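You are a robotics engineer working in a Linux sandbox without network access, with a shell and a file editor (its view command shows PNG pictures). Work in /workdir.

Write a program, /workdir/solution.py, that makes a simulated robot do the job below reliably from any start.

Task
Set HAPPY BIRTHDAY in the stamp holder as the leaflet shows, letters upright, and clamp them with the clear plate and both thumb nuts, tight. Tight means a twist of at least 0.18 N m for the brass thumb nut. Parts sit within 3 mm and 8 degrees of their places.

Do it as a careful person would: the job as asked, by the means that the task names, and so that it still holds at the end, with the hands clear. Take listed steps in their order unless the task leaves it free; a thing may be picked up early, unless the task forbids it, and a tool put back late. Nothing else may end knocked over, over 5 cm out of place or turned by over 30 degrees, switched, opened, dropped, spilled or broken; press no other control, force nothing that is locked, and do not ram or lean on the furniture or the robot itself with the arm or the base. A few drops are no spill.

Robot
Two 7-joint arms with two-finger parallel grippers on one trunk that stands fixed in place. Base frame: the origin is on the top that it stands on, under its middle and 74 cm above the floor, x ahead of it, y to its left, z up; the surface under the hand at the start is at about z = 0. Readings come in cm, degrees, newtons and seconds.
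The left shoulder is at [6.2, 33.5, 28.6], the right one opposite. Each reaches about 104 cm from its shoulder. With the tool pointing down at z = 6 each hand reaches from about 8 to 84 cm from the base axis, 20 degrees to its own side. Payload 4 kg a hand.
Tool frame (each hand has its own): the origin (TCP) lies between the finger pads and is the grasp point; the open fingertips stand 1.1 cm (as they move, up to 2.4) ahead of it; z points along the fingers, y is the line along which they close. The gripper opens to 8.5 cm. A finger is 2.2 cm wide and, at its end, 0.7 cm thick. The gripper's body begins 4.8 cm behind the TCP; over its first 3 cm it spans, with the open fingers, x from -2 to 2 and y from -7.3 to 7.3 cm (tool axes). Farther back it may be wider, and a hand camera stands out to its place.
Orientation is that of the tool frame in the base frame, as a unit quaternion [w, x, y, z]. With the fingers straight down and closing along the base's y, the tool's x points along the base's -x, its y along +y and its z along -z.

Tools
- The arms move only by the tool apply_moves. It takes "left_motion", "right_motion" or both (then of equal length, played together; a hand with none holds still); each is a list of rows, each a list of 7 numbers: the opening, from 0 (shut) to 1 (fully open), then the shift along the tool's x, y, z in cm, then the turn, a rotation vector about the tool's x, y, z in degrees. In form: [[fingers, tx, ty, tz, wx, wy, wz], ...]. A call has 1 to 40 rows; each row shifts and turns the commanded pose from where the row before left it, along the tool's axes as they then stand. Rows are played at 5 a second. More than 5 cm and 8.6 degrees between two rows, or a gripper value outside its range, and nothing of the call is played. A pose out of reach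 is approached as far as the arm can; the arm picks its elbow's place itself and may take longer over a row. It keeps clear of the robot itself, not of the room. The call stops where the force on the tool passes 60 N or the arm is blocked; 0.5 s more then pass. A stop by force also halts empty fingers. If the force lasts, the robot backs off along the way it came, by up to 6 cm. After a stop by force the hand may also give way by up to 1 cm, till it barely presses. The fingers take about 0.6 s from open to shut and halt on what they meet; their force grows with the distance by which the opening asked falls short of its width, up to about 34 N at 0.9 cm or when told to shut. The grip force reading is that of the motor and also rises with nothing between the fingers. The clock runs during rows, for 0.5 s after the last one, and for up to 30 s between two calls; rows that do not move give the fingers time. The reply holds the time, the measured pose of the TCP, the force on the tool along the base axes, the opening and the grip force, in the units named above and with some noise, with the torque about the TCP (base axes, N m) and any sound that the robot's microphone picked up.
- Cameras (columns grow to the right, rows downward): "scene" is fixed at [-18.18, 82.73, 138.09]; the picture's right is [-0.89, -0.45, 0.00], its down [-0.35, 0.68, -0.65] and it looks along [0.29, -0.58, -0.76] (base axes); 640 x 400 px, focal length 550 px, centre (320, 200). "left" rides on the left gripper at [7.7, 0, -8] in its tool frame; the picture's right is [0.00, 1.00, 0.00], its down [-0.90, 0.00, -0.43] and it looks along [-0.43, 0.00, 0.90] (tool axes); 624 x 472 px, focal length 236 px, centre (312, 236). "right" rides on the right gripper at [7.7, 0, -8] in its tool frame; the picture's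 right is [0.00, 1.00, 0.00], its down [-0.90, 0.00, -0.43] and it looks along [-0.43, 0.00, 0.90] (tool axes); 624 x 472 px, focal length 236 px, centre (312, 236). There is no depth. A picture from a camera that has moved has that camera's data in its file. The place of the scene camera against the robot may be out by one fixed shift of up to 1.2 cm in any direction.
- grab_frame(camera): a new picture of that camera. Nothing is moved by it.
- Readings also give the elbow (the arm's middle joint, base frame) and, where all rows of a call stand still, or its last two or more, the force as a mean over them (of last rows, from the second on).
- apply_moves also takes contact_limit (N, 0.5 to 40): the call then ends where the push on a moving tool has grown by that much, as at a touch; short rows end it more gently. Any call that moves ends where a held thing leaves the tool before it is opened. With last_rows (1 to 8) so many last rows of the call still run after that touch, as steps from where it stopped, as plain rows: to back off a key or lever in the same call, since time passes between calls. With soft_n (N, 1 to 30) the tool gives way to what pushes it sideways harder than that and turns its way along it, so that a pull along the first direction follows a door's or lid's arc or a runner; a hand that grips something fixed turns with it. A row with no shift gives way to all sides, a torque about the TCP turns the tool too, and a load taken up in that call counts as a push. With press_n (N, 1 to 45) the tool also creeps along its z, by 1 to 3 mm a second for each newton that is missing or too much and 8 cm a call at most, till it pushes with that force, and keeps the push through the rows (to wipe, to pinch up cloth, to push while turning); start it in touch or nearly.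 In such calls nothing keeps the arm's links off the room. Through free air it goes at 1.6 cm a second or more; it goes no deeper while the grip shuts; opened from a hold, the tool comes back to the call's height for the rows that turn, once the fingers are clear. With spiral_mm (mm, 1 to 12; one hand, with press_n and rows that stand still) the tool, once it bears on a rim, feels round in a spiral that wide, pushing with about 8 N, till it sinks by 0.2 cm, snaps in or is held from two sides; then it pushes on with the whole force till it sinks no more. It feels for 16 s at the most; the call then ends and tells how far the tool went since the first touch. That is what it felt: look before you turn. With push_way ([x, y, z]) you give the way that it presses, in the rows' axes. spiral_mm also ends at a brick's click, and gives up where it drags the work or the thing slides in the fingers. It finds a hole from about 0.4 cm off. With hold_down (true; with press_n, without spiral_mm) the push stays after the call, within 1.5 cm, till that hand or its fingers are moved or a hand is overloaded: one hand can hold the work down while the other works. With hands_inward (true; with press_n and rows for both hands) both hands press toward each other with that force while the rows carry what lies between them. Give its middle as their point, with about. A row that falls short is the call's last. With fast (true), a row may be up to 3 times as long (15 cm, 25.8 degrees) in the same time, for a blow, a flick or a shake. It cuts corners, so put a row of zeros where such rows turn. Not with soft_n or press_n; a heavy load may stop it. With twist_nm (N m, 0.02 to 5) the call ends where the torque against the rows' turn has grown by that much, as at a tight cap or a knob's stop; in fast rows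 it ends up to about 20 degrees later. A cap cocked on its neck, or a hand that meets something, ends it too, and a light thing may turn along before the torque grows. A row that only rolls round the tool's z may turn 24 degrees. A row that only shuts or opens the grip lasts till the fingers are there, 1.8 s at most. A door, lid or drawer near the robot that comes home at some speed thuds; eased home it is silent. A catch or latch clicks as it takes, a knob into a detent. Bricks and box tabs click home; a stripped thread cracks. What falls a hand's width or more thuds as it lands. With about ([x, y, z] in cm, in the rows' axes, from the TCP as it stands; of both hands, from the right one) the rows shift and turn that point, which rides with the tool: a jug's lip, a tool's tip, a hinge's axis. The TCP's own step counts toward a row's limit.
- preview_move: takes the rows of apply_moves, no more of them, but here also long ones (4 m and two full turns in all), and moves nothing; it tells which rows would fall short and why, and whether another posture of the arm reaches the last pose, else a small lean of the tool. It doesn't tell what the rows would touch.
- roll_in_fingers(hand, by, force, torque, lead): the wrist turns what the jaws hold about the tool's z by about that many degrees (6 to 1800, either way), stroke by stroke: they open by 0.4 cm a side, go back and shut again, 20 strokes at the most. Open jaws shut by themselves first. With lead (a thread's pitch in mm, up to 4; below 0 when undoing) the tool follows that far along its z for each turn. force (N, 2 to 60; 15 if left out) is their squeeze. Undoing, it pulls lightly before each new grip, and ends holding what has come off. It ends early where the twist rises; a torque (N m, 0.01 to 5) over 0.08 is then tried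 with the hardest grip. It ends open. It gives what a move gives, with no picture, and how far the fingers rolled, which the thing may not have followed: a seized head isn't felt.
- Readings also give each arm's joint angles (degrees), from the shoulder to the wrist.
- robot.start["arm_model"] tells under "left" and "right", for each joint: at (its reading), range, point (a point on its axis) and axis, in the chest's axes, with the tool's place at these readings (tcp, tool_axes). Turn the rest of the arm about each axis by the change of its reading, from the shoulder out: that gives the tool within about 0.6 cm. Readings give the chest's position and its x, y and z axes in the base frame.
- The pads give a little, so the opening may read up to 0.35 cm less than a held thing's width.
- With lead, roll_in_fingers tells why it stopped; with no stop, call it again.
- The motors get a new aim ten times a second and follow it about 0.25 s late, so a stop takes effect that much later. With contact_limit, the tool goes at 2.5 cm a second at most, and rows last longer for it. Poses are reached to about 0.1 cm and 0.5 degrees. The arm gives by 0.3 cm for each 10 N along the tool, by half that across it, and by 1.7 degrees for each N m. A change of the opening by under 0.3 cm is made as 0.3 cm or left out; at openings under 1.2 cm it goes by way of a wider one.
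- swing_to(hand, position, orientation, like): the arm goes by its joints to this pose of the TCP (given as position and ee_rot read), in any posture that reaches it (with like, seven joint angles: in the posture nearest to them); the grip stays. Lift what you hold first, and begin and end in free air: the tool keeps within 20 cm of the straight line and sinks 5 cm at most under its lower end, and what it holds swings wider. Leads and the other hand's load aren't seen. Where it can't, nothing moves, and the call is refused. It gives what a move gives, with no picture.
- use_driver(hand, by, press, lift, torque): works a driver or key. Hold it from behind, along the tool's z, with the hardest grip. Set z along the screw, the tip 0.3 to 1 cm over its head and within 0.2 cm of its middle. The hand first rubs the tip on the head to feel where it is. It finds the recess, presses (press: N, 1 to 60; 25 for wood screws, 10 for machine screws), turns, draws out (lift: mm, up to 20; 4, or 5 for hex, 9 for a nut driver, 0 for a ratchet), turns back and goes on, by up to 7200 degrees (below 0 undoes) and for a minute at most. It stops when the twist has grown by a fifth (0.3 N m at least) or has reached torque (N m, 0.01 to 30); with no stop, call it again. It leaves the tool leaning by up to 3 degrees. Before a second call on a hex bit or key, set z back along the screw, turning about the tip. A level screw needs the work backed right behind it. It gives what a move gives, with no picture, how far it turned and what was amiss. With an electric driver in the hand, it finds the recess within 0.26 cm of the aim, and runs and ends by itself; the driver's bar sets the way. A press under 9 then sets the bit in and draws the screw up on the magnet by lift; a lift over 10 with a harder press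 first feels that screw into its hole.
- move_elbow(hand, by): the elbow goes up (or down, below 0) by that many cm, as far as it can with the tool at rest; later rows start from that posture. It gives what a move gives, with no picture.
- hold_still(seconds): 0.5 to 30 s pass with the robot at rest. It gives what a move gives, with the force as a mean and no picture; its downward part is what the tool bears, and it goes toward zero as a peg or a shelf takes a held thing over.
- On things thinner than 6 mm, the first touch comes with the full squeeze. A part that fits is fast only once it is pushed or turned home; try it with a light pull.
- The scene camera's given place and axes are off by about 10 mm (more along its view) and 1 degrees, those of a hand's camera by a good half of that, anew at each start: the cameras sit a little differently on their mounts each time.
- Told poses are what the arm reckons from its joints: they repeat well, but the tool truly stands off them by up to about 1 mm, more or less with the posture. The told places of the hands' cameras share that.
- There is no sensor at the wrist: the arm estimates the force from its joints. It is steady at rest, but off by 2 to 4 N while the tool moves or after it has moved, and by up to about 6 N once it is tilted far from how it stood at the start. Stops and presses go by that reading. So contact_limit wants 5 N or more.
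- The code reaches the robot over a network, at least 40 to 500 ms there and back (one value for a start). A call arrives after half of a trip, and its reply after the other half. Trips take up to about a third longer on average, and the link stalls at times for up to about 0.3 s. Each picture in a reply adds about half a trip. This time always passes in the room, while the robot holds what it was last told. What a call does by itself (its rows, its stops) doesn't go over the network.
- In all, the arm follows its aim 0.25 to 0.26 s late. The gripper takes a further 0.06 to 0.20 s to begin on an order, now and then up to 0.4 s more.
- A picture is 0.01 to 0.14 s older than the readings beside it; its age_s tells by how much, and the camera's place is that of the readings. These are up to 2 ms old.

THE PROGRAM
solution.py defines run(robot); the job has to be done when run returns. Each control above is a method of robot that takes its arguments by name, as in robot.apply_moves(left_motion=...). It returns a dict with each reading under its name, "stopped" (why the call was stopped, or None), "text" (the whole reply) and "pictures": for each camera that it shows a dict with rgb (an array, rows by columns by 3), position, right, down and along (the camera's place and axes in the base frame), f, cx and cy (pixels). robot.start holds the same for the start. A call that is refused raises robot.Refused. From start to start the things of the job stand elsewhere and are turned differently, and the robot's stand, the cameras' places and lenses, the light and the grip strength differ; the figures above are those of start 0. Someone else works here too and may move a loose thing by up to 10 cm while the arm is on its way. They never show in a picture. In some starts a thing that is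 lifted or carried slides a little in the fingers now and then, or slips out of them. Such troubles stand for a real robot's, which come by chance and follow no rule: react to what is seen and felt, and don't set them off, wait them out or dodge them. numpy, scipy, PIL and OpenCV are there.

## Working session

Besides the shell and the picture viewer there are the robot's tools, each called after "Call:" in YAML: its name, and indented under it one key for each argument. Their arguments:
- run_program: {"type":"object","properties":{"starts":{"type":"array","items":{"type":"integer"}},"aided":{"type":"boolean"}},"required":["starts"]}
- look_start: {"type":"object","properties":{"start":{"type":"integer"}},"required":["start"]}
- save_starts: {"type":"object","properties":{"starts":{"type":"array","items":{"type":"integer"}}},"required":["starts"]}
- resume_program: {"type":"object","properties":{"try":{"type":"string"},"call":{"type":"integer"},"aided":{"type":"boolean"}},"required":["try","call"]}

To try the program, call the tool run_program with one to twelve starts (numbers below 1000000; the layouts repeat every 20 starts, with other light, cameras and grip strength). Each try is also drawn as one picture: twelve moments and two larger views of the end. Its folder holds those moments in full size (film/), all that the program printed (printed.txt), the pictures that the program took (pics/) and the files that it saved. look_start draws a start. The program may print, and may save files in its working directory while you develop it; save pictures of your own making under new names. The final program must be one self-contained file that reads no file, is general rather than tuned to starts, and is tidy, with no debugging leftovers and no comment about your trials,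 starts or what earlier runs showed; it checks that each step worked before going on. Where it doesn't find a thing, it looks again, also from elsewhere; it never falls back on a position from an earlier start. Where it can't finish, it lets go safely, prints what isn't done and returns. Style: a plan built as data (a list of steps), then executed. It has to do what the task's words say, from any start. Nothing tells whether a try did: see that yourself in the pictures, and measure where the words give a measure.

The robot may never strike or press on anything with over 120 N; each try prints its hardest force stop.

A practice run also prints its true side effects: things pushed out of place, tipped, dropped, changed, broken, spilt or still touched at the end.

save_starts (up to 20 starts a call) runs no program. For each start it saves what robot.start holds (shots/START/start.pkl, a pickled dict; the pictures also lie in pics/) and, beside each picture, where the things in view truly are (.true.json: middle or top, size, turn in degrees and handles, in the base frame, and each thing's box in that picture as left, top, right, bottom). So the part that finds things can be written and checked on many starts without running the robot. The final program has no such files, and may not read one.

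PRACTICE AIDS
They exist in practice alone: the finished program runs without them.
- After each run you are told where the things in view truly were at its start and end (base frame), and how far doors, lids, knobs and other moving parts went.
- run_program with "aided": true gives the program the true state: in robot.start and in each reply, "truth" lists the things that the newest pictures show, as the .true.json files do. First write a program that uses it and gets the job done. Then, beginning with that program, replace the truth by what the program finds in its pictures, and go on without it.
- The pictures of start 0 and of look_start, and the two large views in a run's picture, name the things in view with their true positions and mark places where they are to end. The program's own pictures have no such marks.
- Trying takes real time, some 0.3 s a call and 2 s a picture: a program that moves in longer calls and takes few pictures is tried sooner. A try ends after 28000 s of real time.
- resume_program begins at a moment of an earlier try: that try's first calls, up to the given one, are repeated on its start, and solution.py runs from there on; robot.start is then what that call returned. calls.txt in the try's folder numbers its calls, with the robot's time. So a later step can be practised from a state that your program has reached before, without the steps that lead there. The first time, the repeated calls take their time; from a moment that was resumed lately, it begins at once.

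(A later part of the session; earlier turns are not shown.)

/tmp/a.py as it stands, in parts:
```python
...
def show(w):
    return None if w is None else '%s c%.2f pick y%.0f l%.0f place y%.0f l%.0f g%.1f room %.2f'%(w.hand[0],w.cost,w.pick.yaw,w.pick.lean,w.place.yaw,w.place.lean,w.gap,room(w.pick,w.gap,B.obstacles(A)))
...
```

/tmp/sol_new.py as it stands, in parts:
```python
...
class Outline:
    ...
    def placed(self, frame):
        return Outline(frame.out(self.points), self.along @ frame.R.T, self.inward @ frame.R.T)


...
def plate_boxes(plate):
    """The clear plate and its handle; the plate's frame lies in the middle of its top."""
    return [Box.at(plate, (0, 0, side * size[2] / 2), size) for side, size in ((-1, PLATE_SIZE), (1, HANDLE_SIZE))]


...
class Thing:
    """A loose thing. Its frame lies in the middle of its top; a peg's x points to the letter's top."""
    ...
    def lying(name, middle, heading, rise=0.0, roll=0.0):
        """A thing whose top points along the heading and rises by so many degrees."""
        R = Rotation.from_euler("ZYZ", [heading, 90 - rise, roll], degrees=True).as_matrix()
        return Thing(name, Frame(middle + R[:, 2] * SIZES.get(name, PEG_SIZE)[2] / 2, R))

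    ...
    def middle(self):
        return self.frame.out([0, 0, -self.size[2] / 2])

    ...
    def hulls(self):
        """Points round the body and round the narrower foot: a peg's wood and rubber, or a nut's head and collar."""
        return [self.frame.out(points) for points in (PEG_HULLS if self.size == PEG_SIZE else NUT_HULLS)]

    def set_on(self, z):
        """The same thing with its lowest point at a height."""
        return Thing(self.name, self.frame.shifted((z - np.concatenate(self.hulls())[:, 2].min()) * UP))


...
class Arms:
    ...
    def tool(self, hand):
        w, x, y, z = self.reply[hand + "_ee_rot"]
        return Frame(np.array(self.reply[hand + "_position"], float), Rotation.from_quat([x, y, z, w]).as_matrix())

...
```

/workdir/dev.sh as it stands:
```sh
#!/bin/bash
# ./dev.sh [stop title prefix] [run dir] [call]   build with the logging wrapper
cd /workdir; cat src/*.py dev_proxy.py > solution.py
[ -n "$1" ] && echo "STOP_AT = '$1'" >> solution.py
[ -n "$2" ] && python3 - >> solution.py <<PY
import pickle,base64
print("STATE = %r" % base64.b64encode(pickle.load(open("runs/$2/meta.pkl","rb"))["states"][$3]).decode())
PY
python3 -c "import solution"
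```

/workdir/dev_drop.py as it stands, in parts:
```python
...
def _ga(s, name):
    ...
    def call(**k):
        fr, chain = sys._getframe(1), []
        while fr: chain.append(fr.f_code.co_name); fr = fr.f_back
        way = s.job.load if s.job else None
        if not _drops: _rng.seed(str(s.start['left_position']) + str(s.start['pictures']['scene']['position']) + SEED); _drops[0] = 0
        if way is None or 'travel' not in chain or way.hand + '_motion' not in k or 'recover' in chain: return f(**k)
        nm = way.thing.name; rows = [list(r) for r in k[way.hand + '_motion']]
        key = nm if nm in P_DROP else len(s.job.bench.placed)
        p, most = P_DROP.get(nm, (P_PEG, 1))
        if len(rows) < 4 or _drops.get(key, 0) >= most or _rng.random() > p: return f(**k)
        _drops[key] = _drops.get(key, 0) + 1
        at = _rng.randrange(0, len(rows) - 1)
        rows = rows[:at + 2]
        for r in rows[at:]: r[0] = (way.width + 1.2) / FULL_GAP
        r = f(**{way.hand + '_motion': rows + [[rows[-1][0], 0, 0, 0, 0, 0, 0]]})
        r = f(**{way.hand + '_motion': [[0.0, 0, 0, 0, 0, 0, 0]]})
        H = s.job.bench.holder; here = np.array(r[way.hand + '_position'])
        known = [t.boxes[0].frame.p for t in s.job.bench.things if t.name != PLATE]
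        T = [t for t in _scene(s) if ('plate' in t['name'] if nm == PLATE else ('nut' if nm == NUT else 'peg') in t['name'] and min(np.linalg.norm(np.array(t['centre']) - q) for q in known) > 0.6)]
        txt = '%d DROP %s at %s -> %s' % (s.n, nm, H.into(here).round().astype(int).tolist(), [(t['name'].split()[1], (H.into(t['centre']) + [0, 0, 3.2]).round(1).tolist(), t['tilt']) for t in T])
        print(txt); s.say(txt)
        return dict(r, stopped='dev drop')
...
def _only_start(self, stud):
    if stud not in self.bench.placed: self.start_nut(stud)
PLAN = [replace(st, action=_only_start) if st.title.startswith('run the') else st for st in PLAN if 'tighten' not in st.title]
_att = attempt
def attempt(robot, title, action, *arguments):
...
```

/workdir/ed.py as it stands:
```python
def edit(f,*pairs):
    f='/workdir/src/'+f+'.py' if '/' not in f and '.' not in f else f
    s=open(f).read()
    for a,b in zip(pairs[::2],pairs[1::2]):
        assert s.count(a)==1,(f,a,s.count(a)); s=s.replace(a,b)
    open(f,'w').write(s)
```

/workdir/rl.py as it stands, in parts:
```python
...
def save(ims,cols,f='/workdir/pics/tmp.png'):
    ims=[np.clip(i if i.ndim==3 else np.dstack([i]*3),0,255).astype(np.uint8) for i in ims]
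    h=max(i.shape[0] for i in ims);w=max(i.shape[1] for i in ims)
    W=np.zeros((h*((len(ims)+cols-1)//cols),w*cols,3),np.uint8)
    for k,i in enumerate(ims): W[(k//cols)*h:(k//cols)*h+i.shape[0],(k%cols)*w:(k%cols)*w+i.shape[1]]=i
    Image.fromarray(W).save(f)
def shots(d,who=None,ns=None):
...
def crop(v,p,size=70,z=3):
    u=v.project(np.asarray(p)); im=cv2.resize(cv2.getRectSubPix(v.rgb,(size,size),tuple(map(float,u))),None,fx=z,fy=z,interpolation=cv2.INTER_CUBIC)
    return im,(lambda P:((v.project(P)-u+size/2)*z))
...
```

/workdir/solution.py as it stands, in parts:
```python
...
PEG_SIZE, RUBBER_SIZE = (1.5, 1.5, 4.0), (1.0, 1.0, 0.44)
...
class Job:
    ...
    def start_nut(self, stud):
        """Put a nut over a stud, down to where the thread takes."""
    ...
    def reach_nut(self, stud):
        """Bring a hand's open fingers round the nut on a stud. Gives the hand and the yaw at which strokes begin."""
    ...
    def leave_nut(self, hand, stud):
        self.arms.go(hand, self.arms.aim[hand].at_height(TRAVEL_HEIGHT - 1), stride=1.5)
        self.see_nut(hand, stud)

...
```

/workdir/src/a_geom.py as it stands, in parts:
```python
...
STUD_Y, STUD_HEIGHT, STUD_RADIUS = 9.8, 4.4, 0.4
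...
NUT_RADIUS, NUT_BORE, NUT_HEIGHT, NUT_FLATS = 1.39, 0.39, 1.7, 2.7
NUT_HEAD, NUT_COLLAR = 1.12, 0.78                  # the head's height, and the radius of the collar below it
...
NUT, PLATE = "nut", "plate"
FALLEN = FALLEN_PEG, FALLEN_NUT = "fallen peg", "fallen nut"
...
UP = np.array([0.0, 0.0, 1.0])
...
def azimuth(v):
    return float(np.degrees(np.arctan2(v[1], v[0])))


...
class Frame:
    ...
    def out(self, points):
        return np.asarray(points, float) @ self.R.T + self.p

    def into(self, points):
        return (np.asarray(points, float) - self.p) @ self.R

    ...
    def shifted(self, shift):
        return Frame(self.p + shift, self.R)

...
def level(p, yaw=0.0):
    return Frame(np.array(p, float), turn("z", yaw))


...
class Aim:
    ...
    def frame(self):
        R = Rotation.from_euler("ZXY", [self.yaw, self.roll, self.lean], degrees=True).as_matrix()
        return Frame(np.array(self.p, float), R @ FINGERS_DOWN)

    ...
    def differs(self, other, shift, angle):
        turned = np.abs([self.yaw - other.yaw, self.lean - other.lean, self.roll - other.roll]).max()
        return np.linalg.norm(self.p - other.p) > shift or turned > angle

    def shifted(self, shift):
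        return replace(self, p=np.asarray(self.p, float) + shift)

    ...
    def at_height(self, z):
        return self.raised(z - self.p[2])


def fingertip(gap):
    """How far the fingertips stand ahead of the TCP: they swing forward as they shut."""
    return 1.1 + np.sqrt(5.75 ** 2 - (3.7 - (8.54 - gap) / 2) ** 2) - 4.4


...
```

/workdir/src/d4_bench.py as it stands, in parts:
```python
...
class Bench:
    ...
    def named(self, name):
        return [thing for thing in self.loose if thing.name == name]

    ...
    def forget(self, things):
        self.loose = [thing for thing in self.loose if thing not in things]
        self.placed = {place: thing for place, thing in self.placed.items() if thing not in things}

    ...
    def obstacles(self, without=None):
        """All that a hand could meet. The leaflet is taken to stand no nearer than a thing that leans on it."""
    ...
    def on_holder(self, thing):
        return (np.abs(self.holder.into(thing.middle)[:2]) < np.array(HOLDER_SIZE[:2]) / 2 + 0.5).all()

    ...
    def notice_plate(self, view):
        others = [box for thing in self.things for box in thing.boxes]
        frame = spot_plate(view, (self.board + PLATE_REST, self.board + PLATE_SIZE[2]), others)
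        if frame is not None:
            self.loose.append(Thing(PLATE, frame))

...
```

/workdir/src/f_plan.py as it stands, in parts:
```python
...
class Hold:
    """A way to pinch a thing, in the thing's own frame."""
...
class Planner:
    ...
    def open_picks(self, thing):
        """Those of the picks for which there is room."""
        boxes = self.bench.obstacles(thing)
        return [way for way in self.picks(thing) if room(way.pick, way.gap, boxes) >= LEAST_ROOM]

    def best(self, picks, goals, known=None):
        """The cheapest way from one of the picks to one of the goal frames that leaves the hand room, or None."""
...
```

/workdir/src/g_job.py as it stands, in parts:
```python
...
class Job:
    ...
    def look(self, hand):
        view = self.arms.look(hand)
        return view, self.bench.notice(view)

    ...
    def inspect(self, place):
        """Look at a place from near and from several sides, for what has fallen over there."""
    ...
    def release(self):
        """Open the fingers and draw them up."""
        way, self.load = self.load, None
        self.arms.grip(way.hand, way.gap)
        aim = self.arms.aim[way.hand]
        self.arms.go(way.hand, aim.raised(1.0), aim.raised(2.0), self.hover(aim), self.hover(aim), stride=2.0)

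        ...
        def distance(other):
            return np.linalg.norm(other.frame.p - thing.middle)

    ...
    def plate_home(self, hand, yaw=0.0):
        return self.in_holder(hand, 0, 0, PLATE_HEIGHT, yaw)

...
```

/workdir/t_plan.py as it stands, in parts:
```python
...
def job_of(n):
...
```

```bash
cd /workdir && cat > t_mg.py <<'E'
from rl import *
ims=[]
for a in sys.argv[1:]:
    d,n=a.split(':'); n=int(n); d='025_start'+d if '_' not in d else d
    S=[s for s in shots(d) if n-12<s.n<=n and 'take' in s.who][-2:]
    F=[t for t in S[0].bench.loose if t.name in FALLEN]; tcp=S[0].view.tool.p
    f=min(F,key=lambda t:np.linalg.norm(t.middle-tcp))
    for s in S:
        im,to=crop(s.view,f.middle,150,2)
        for h in f.hulls(): cv2.polylines(im,[cv2.convexHull(np.round(to(h)).astype(np.int32))],True,(255,0,255))
        cv2.putText(im,f"{a} {s.n} t{f.frame.tilt:.0f}",(3,12),0,0.45,(255,255,255),1); ims.append(im)
        T=min(s.truth,key=lambda t:np.linalg.norm(f.middle-t['centre'])); print(a,s.n,f.name,f.middle.round(2),'tilt %.0f hd %.0f'%(f.frame.tilt,azimuth(f.frame.R[:,2])),T['name'],T['centre'],T['yaw'],T['tilt'])
save(ims,4)
E
export OMP_NUM_THREADS=1; python3 t_mg.py 6025:374 6026:447 6031:200 6033:467 6033:524 6033:629
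```

```text
6025:374 369 fallen peg [34.68 10.1   3.04] tilt 69 hd -37 letter a peg [34.6, 10.2, 3.0] -117.0 62
6025:374 374 fallen peg [34.68 10.1   3.04] tilt 69 hd -37 letter a peg [34.5, 10.3, 3.1] -71.0 56
6026:447 442 fallen peg [31.42 34.38  2.25] tilt 90 hd 103 letter y peg [31.5, 34.4, 2.3] -169.0 90
6026:447 447 fallen peg [31.42 34.38  2.25] tilt 90 hd 103 letter y peg [30.9, 35.7, 2.3] -111.0 90
6031:200 195 fallen peg [ 39.23 -16.92   2.28] tilt 90 hd -122 letter b peg [39.2, -16.9, 2.3] 147.0 90
6031:200 200 fallen peg [ 39.23 -16.92   2.28] tilt 90 hd -122 brass thumb nut [33.4, -20.4, 2.4] 28.0 0
6033:467 462 fallen nut [ 16.29 -19.5    2.42] tilt 180 hd -158 brass thumb nut [16.3, -19.5, 2.4] 130.0 180
6033:467 467 fallen nut [ 16.29 -19.5    2.42] tilt 180 hd -158 brass thumb nut [16.1, -19.6, 2.4] 122.0 180
6033:524 519 fallen nut [37.09 -9.94  2.42] tilt 180 hd -157 brass thumb nut [37.1, -10.0, 2.4] 127.0 180
6033:524 524 fallen nut [37.09 -9.94  2.42] tilt 180 hd -157 brass thumb nut [37.8, -11.0, 2.4] 117.0 180
6033:629 620 fallen nut [ 39.23 -11.88   2.42] tilt 180 hd -180 brass thumb nut [39.2, -11.9, 2.4] -83.0 180
6033:629 629 fallen nut [ 39.23 -11.88   2.42] tilt 180 hd -180 brass thumb nut [39.2, -13.1, 2.4] -94.0 180
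```

View /workdir/pics/tmp.png

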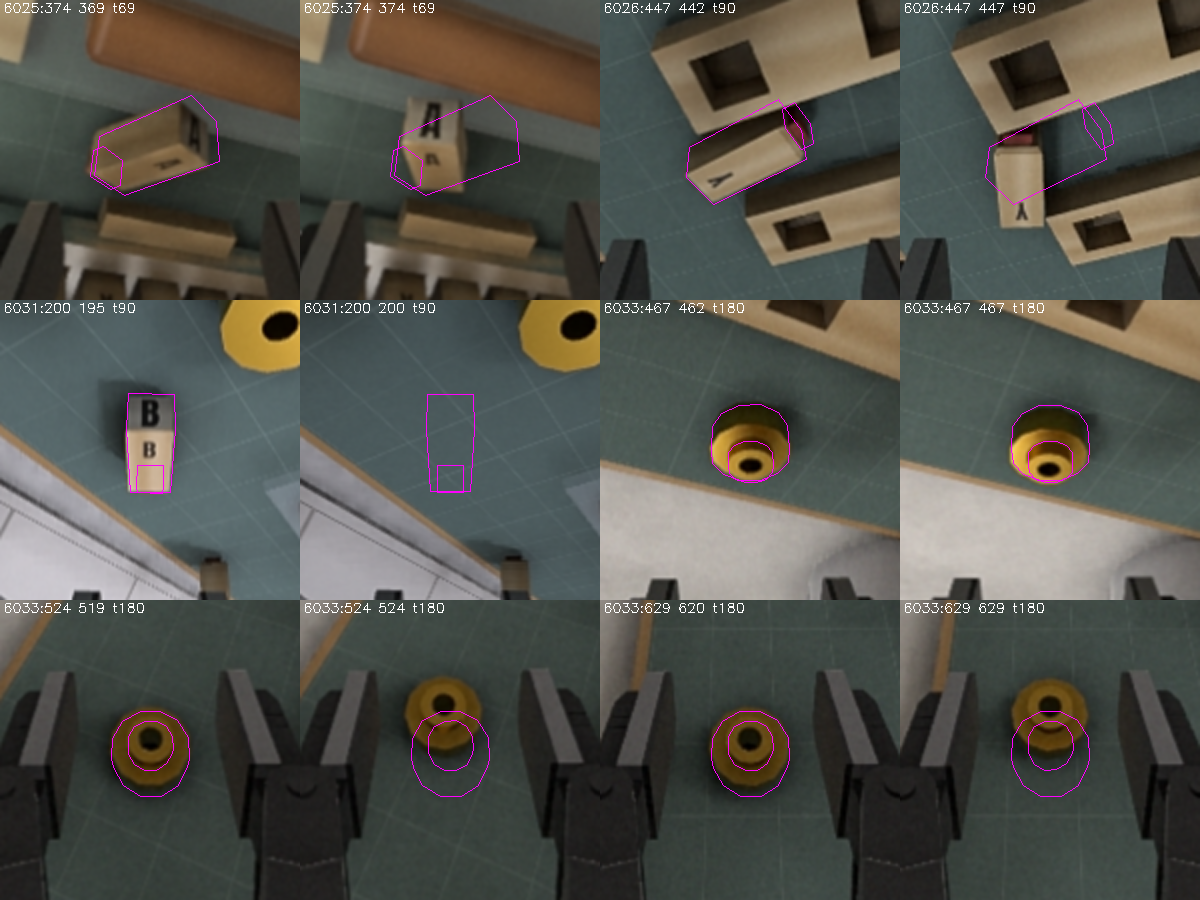

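```bash
cd /workdir && python3 - <<'E'
from ed import edit
edit('f_plan','''    overlap: float = 0.85          # how far the fingertips reach past that point
''','',
'''        return [*(Hold(line, NUT_HEAD / 2, NUT_FLATS, (1.3, 0.7), slants, cost=0.85 - overlap, overlap=overlap)
                  for line in lines for overlap in (0.85, 0.25)),
''','''        return [*(Hold(line, NUT_HEAD / 2, NUT_FLATS, (1.3, 0.7), slants, (0, 0.4, -0.4)) for line in lines),
''','hold.overlap - tip','0.85 - tip')
E
cat > t_cov2.py <<'E'
from t_cov import *
J=job_of(2); B=J.bench; P=J.planner; B.leaflet_reach={1:22,-1:22}
B.loose=[t for t in B.loose if t.name in 'EKN']
p=B.holder.out([15,20,0])
for hd in (90,-90):
  for rise in (0,43,-90):
    t=Thing.lying(FALLEN_NUT,p,hd,rise,0).set_on(B.board); B.loose.append(t); t0=time.time()
    picks=P.open_picks(t); t1=time.time()
    goals=[level([*p[:2],B.board+NUT_HEIGHT],y) for y in range(0,360,30)] if rise>=0 else [Thing.lying(FALLEN_NUT,p,h,0,r).set_on(B.board).frame for h in (90,-90) for r in range(0,360,30)]
    print(hd,rise,len(picks))
    for up in (0,0.4,0.7):
        w=P.best(picks,[g.shifted(up*UP) for g in goals]); print('   ',up,w and (show(w),'over %.2f'%(fingertip(2.7)-w.held.out([0,0,-.56])[2]),'x %.2f'%w.held.out([0,0,-.56])[0]))
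    B.forget([t])
E
export OMP_NUM_THREADS=1; time python3 t_cov2.py
```

```text
90 0 192
    0 ('l c2.27 pick y90 l30 place y90 l-60 g4.0 x-0.32', 'over 0.21', 'x -0.03')
    0.4 ('l c1.30 pick y90 l30 place y90 l-60 g4.0 x-0.32', 'over 0.21', 'x -0.03')
    0.7 ('l c1.22 pick y90 l35 place y90 l-55 g4.0 x-0.21', 'over 0.18', 'x 0.07')
90 43 190
    0 ('l c0.61 pick y90 l35 place y60 l-12 g4.0 x-0.02', 'over 0.20', 'x 0.05')
    0.4 ('l c0.55 pick y90 l35 place y60 l-12 g4.0 x0.25', 'over 0.39', 'x 0.32')
    0.7 ('l c0.53 pick y90 l35 place y60 l-12 g4.0 x0.25', 'over 0.39', 'x 0.32')
90 -90 684
    0 ('l c1.66 pick y90 l30 place y90 l-60 g4.0 x0.19', 'over -0.47', 'x 0.36')
    0.4 ('l c1.22 pick y90 l35 place y90 l-55 g4.0 x0.32', 'over -0.46', 'x 0.52')
    0.7 ('l c1.18 pick y90 l35 place y90 l-55 g4.0 x0.59', 'over -0.27', 'x 0.78')
-90 0 196
    0 ('l c2.32 pick y-90 l30 place y-120 l-60 g4.0 x-0.32', 'over 0.21', 'x -0.03')
    0.4 ('l c1.34 pick y-90 l30 place y-120 l-60 g4.0 x-0.32', 'over 0.21', 'x -0.03')
    0.7 ('l c1.20 pick y90 l-60 place y90 l30 g4.0 x-0.38', 'over 0.53', 'x -0.55')
-90 43 192
    0 ('l c0.67 pick y-90 l35 place y60 l-12 g4.0 x-0.02', 'over 0.20', 'x 0.05')
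    0.4 ('l c0.61 pick y-90 l35 place y60 l-12 g4.0 x0.25', 'over 0.39', 'x 0.32')
    0.7 ('l c0.59 pick y-90 l35 place y60 l-12 g4.0 x0.25', 'over 0.39', 'x 0.32')
-90 -90 684
    0 ('l c1.66 pick y90 l30 place y90 l-60 g4.0 x0.19', 'over -0.47', 'x 0.36')
    0.4 ('l c1.22 pick y90 l35 place y90 l-55 g4.0 x0.32', 'over -0.46', 'x 0.52')
    0.7 ('l c1.18 pick y90 l35 place y90 l-55 g4.0 x0.59', 'over -0.27', 'x 0.78')
real	0m16.834s
user	0m16.805s
sys	0m0.024s
```

```bash
cd /workdir && python3 - <<'E'
from ed import edit
edit('f_plan','slants, (0, 0.4, -0.4)) for line in lines','slants) for line in lines','(0, 0.35) if thing.name in FALLEN else (0,)','(0, 0.35) if thing.name == FALLEN_PEG else (0,)')
E
export OMP_NUM_THREADS=1; time python3 t_cov2.py
```

```text
90 0 32
    0 None
    0.4 ('l c2.40 pick y90 l30 place y90 l-60 g4.0 x-0.20', 'over 0.68', 'x 0.10')
    0.7 ('l c1.66 pick y90 l30 place y90 l-60 g4.0 x-0.20', 'over 0.68', 'x 0.10')
90 43 32
    0 ('l c1.53 pick y90 l35 place y60 l-12 g4.0 x0.05', 'over 0.68', 'x 0.12')
    0.4 ('l c0.91 pick y90 l35 place y60 l-12 g4.0 x0.05', 'over 0.68', 'x 0.12')
    0.7 ('l c0.89 pick y90 l35 place y60 l-12 g4.0 x0.05', 'over 0.68', 'x 0.12')
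90 -90 114
    0 None
    0.4 ('l c1.74 pick y90 l-60 place y90 l30 g4.0 x-0.63', 'over 0.32', 'x -0.92')
    0.7 ('l c1.52 pick y90 l35 place y90 l-55 g4.0 x0.39', 'over 0.02', 'x 0.58')
-90 0 34
    0 None
    0.4 ('l c2.13 pick y90 l-60 place y90 l30 g4.0 x-0.08', 'over 0.71', 'x -0.25')
    0.7 ('l c1.60 pick y90 l-60 place y90 l30 g4.0 x-0.08', 'over 0.71', 'x -0.25')
-90 43 32
    0 ('l c1.59 pick y-90 l35 place y60 l-12 g4.0 x0.05', 'over 0.68', 'x 0.12')
    0.4 ('l c0.97 pick y-90 l35 place y60 l-12 g4.0 x0.05', 'over 0.68', 'x 0.12')
    0.7 ('l c0.95 pick y-90 l35 place y60 l-12 g4.0 x0.05', 'over 0.68', 'x 0.12')
-90 -90 114
    0 None
    0.4 ('l c1.74 pick y90 l-60 place y90 l30 g4.0 x-0.63', 'over 0.32', 'x -0.92')
    0.7 ('l c1.52 pick y90 l35 place y90 l-55 g4.0 x0.39', 'over 0.02', 'x 0.58')
real	0m4.854s
user	0m4.801s
sys	0m0.048s
```

```bash
cd /workdir && python3 - <<'E'
from ed import edit
edit('f_plan','0.4 * (thing.name == FALLEN_NUT)','0.6 * (thing.name == FALLEN_NUT)',
'''        tall = [box for box in self.bench.obstacles(without) if box.top > 12]
''','''        if not start.at_height(0).differs(goal.at_height(0), 0.5, 3):
            return [goal]
        tall = [box for box in self.bench.obstacles(without) if box.top > 12]
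''')
edit('d4_bench','''        if frame is not None:
            self.loose.append(Thing(PLATE, frame))
''','''        if frame is not None:
            handle = plate_boxes(frame)[1]
            self.forget([thing for thing in self.named(FALLEN_PEG) if handle.distance(thing.middle) < 0.4])
            self.loose.append(Thing(PLATE, frame))
''')
edit('g_job','''        return self.look(hand)[0]

''','''        view = self.look(hand)[0]
        if not any(thing.name == PLATE for thing in self.bench.things):
            self.bench.notice_plate(view)
        return view

''',
'''                views.append(view)
                if not any(thing.name == PLATE for thing in self.bench.things):
                    self.bench.notice_plate(view)
''','''                views.append(view)
''',
'''            self.load, place = None, arms.aim[way.hand].at_height(self.bench.board + 1).p
            if way.thing.name == PLATE and np.linalg.norm((place - self.bench.holder.p)[:2]) < 1.0:
                self.bench.loose.append(Thing(PLATE, self.plate_home(way.hand)))          # straight over the studs
            else:
                self.inspect(place)
''','''            self.load = None
            self.trace_lost(way)

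    def trace_lost(self, way):
        """Look for what has slipped out of the fingers. A plate or nut that was right over its place
        is expected there, which the next step checks."""
        place = self.arms.aim[way.hand].at_height(self.bench.board + 1).p
        x, y, _ = self.bench.holder.into(place)
        if way.thing.name == PLATE and np.hypot(x, y) < 1.0:
            self.bench.loose.append(Thing(PLATE, self.plate_home(way.hand)))
        elif way.thing.name == NUT and np.hypot(x, abs(y) - STUD_Y) < 1.0 and self.bench.on_holder(Thing(NUT, way.goal)):
            self.expect_nut(np.sign(y) * STUD_Y, way.goal)
        else:
            self.inspect(place)
''',
'''        self.bench.placed[stud], self.turns[stud] = Thing(NUT, goal), 0.0
        self.release()
''','''        self.expect_nut(stud, goal)
        self.release()

    def expect_nut(self, stud, frame):
        self.bench.placed[stud], self.turns[stud] = Thing(NUT, frame), 0.0
''','tries: int = 8','tries: int = 12')
E
grep -n "way.goal" src/g_job.py | head -20; grep -n "^==" runs/025_start6021/log.txt | tail -9;  grep -n "^==" runs/025_start6038/log.txt | tail -9; grep -n "^==" runs/025_start6033/log.txt | tail -10
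```

```text
228:        self.bring(way.goal, 3.0)
229:        aim = self.aim_at(way.goal)
233:        thing = Thing(way.thing.name, way.goal)
234:        if way.goal.tilt > 45 or thing.name == PLATE:
290:                plan = self.planner.laid_down if way.goal.tilt > 45 else self.planner.upright
304:        elif way.thing.name == NUT and np.hypot(x, abs(y) - STUD_Y) < 1.0 and self.bench.on_holder(Thing(NUT, way.goal)):
305:            self.expect_nut(np.sign(y) * STUD_Y, way.goal)
351:            yaw = 180.0 * (abs(wrap(way.goal.yaw - self.bench.holder.yaw)) > 90)
420:        yaw = 180.0 * (abs(wrap(way.goal.yaw - self.bench.holder.yaw)) > 90)
442:        yaw = way.goal.yaw - self.bench.holder.yaw
396:== check the text try 0 after call 443 cpu 69
402:== lay the plate over the studs try 0 after call 448 cpu 70
421:== lay the plate over the studs try 1 after call 468 cpu 74
434:== lay the plate over the studs try 2 after call 483 cpu 76
437:== lay the plate over the studs try 3 after call 483 cpu 76
440:== lay the plate over the studs try 4 after call 483 cpu 76
443:== lay the plate over the studs try 5 after call 483 cpu 76
446:== lay the plate over the studs try 6 after call 483 cpu 76
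449:== lay the plate over the studs try 7 after call 483 cpu 76
233:== check the text try 0 after call 248 cpu 23
239:== lay the plate over the studs try 0 after call 253 cpu 23
258:== lay the plate over the studs try 1 after call 273 cpu 29
271:== lay the plate over the studs try 2 after call 288 cpu 31
274:== lay the plate over the studs try 3 after call 288 cpu 31
277:== lay the plate over the studs try 4 after call 288 cpu 31
280:== lay the plate over the studs try 5 after call 288 cpu 31
283:== lay the plate over the studs try 6 after call 288 cpu 31
286:== lay the plate over the studs try 7 after call 288 cpu 31
358:== lay the plate over the studs try 0 after call 387 cpu 50
373:== run the left nut down onto the plate try 0 after call 402 cpu 51
385:== run the right nut down onto the plate try 0 after call 414 cpu 52
404:== run the right nut down onto the plate try 1 after call 434 cpu 54
422:== run the right nut down onto the plate try 2 after call 453 cpu 57
436:== run the right nut down onto the plate try 3 after call 467 cpu 61
468:== run the right nut down onto the plate try 4 after call 507 cpu 127
485:== run the right nut down onto the plate try 5 after call 525 cpu 135
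551:== run the right nut down onto the plate try 6 after call 608 cpu 154
572:== run the right nut down onto the plate try 7 after call 630 cpu 163
```

```bash
cd /workdir && python3 - <<'E'
from ed import edit
edit('g_job','''        x, y, _ = self.bench.holder.into(place)
        if way.thing.name == PLATE and np.hypot(x, y) < 1.0:
            self.bench.loose.append(Thing(PLATE, self.plate_home(way.hand)))
        elif way.thing.name == NUT and np.hypot(x, abs(y) - STUD_Y) < 1.0 and self.bench.on_holder(Thing(NUT, way.goal)):
            self.expect_nut(np.sign(y) * STUD_Y, way.goal)
        else:
            self.inspect(place)
''','''        there = Thing(way.thing.name, way.goal)
        if there.size == PEG_SIZE or not self.bench.on_holder(there) or np.linalg.norm((place - way.goal.p)[:2]) > 1.0:
            self.inspect(place)
        elif there.name == PLATE:
            self.bench.loose.append(there)
        else:
            self.expect_nut(np.sign(self.bench.holder.into(place)[1]) * STUD_Y, way.goal)
''')
edit('dev_drop.py','''    if stud not in self.bench.placed: self.start_nut(stud)
''','''    if stud not in self.bench.placed: self.start_nut(stud)
    self.leave_nut(self.reach_nut(stud)[0], stud)
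''','len(rows) < 4 or','len(rows) < 3 or')
E
sed -i "s/^SEED, P_PEG = .*/SEED, P_PEG = 'c', 0.25/; s/P_DROP = {PLATE: .*/P_DROP = {PLATE: (0.35, 1), NUT: (0.9, 5)}/" dev_drop.py && ./dev.sh && cat dev_drop.py >> solution.py && echo "PLAN = [st for st in PLAN if 'letter' not in st.title and 'text' not in st.title]" >> solution.py && python3 -c "import solution; print([s.title for s in solution.PLAN])"
```

```text
['find the holder', 'set the left camera right', 'look over the left half of the board', 'set the right camera right', 'look over the right half of the board', 'lay the plate over the studs', 'run the left nut down onto the plate', 'run the right nut down onto the plate', 'take the hands clear']
```

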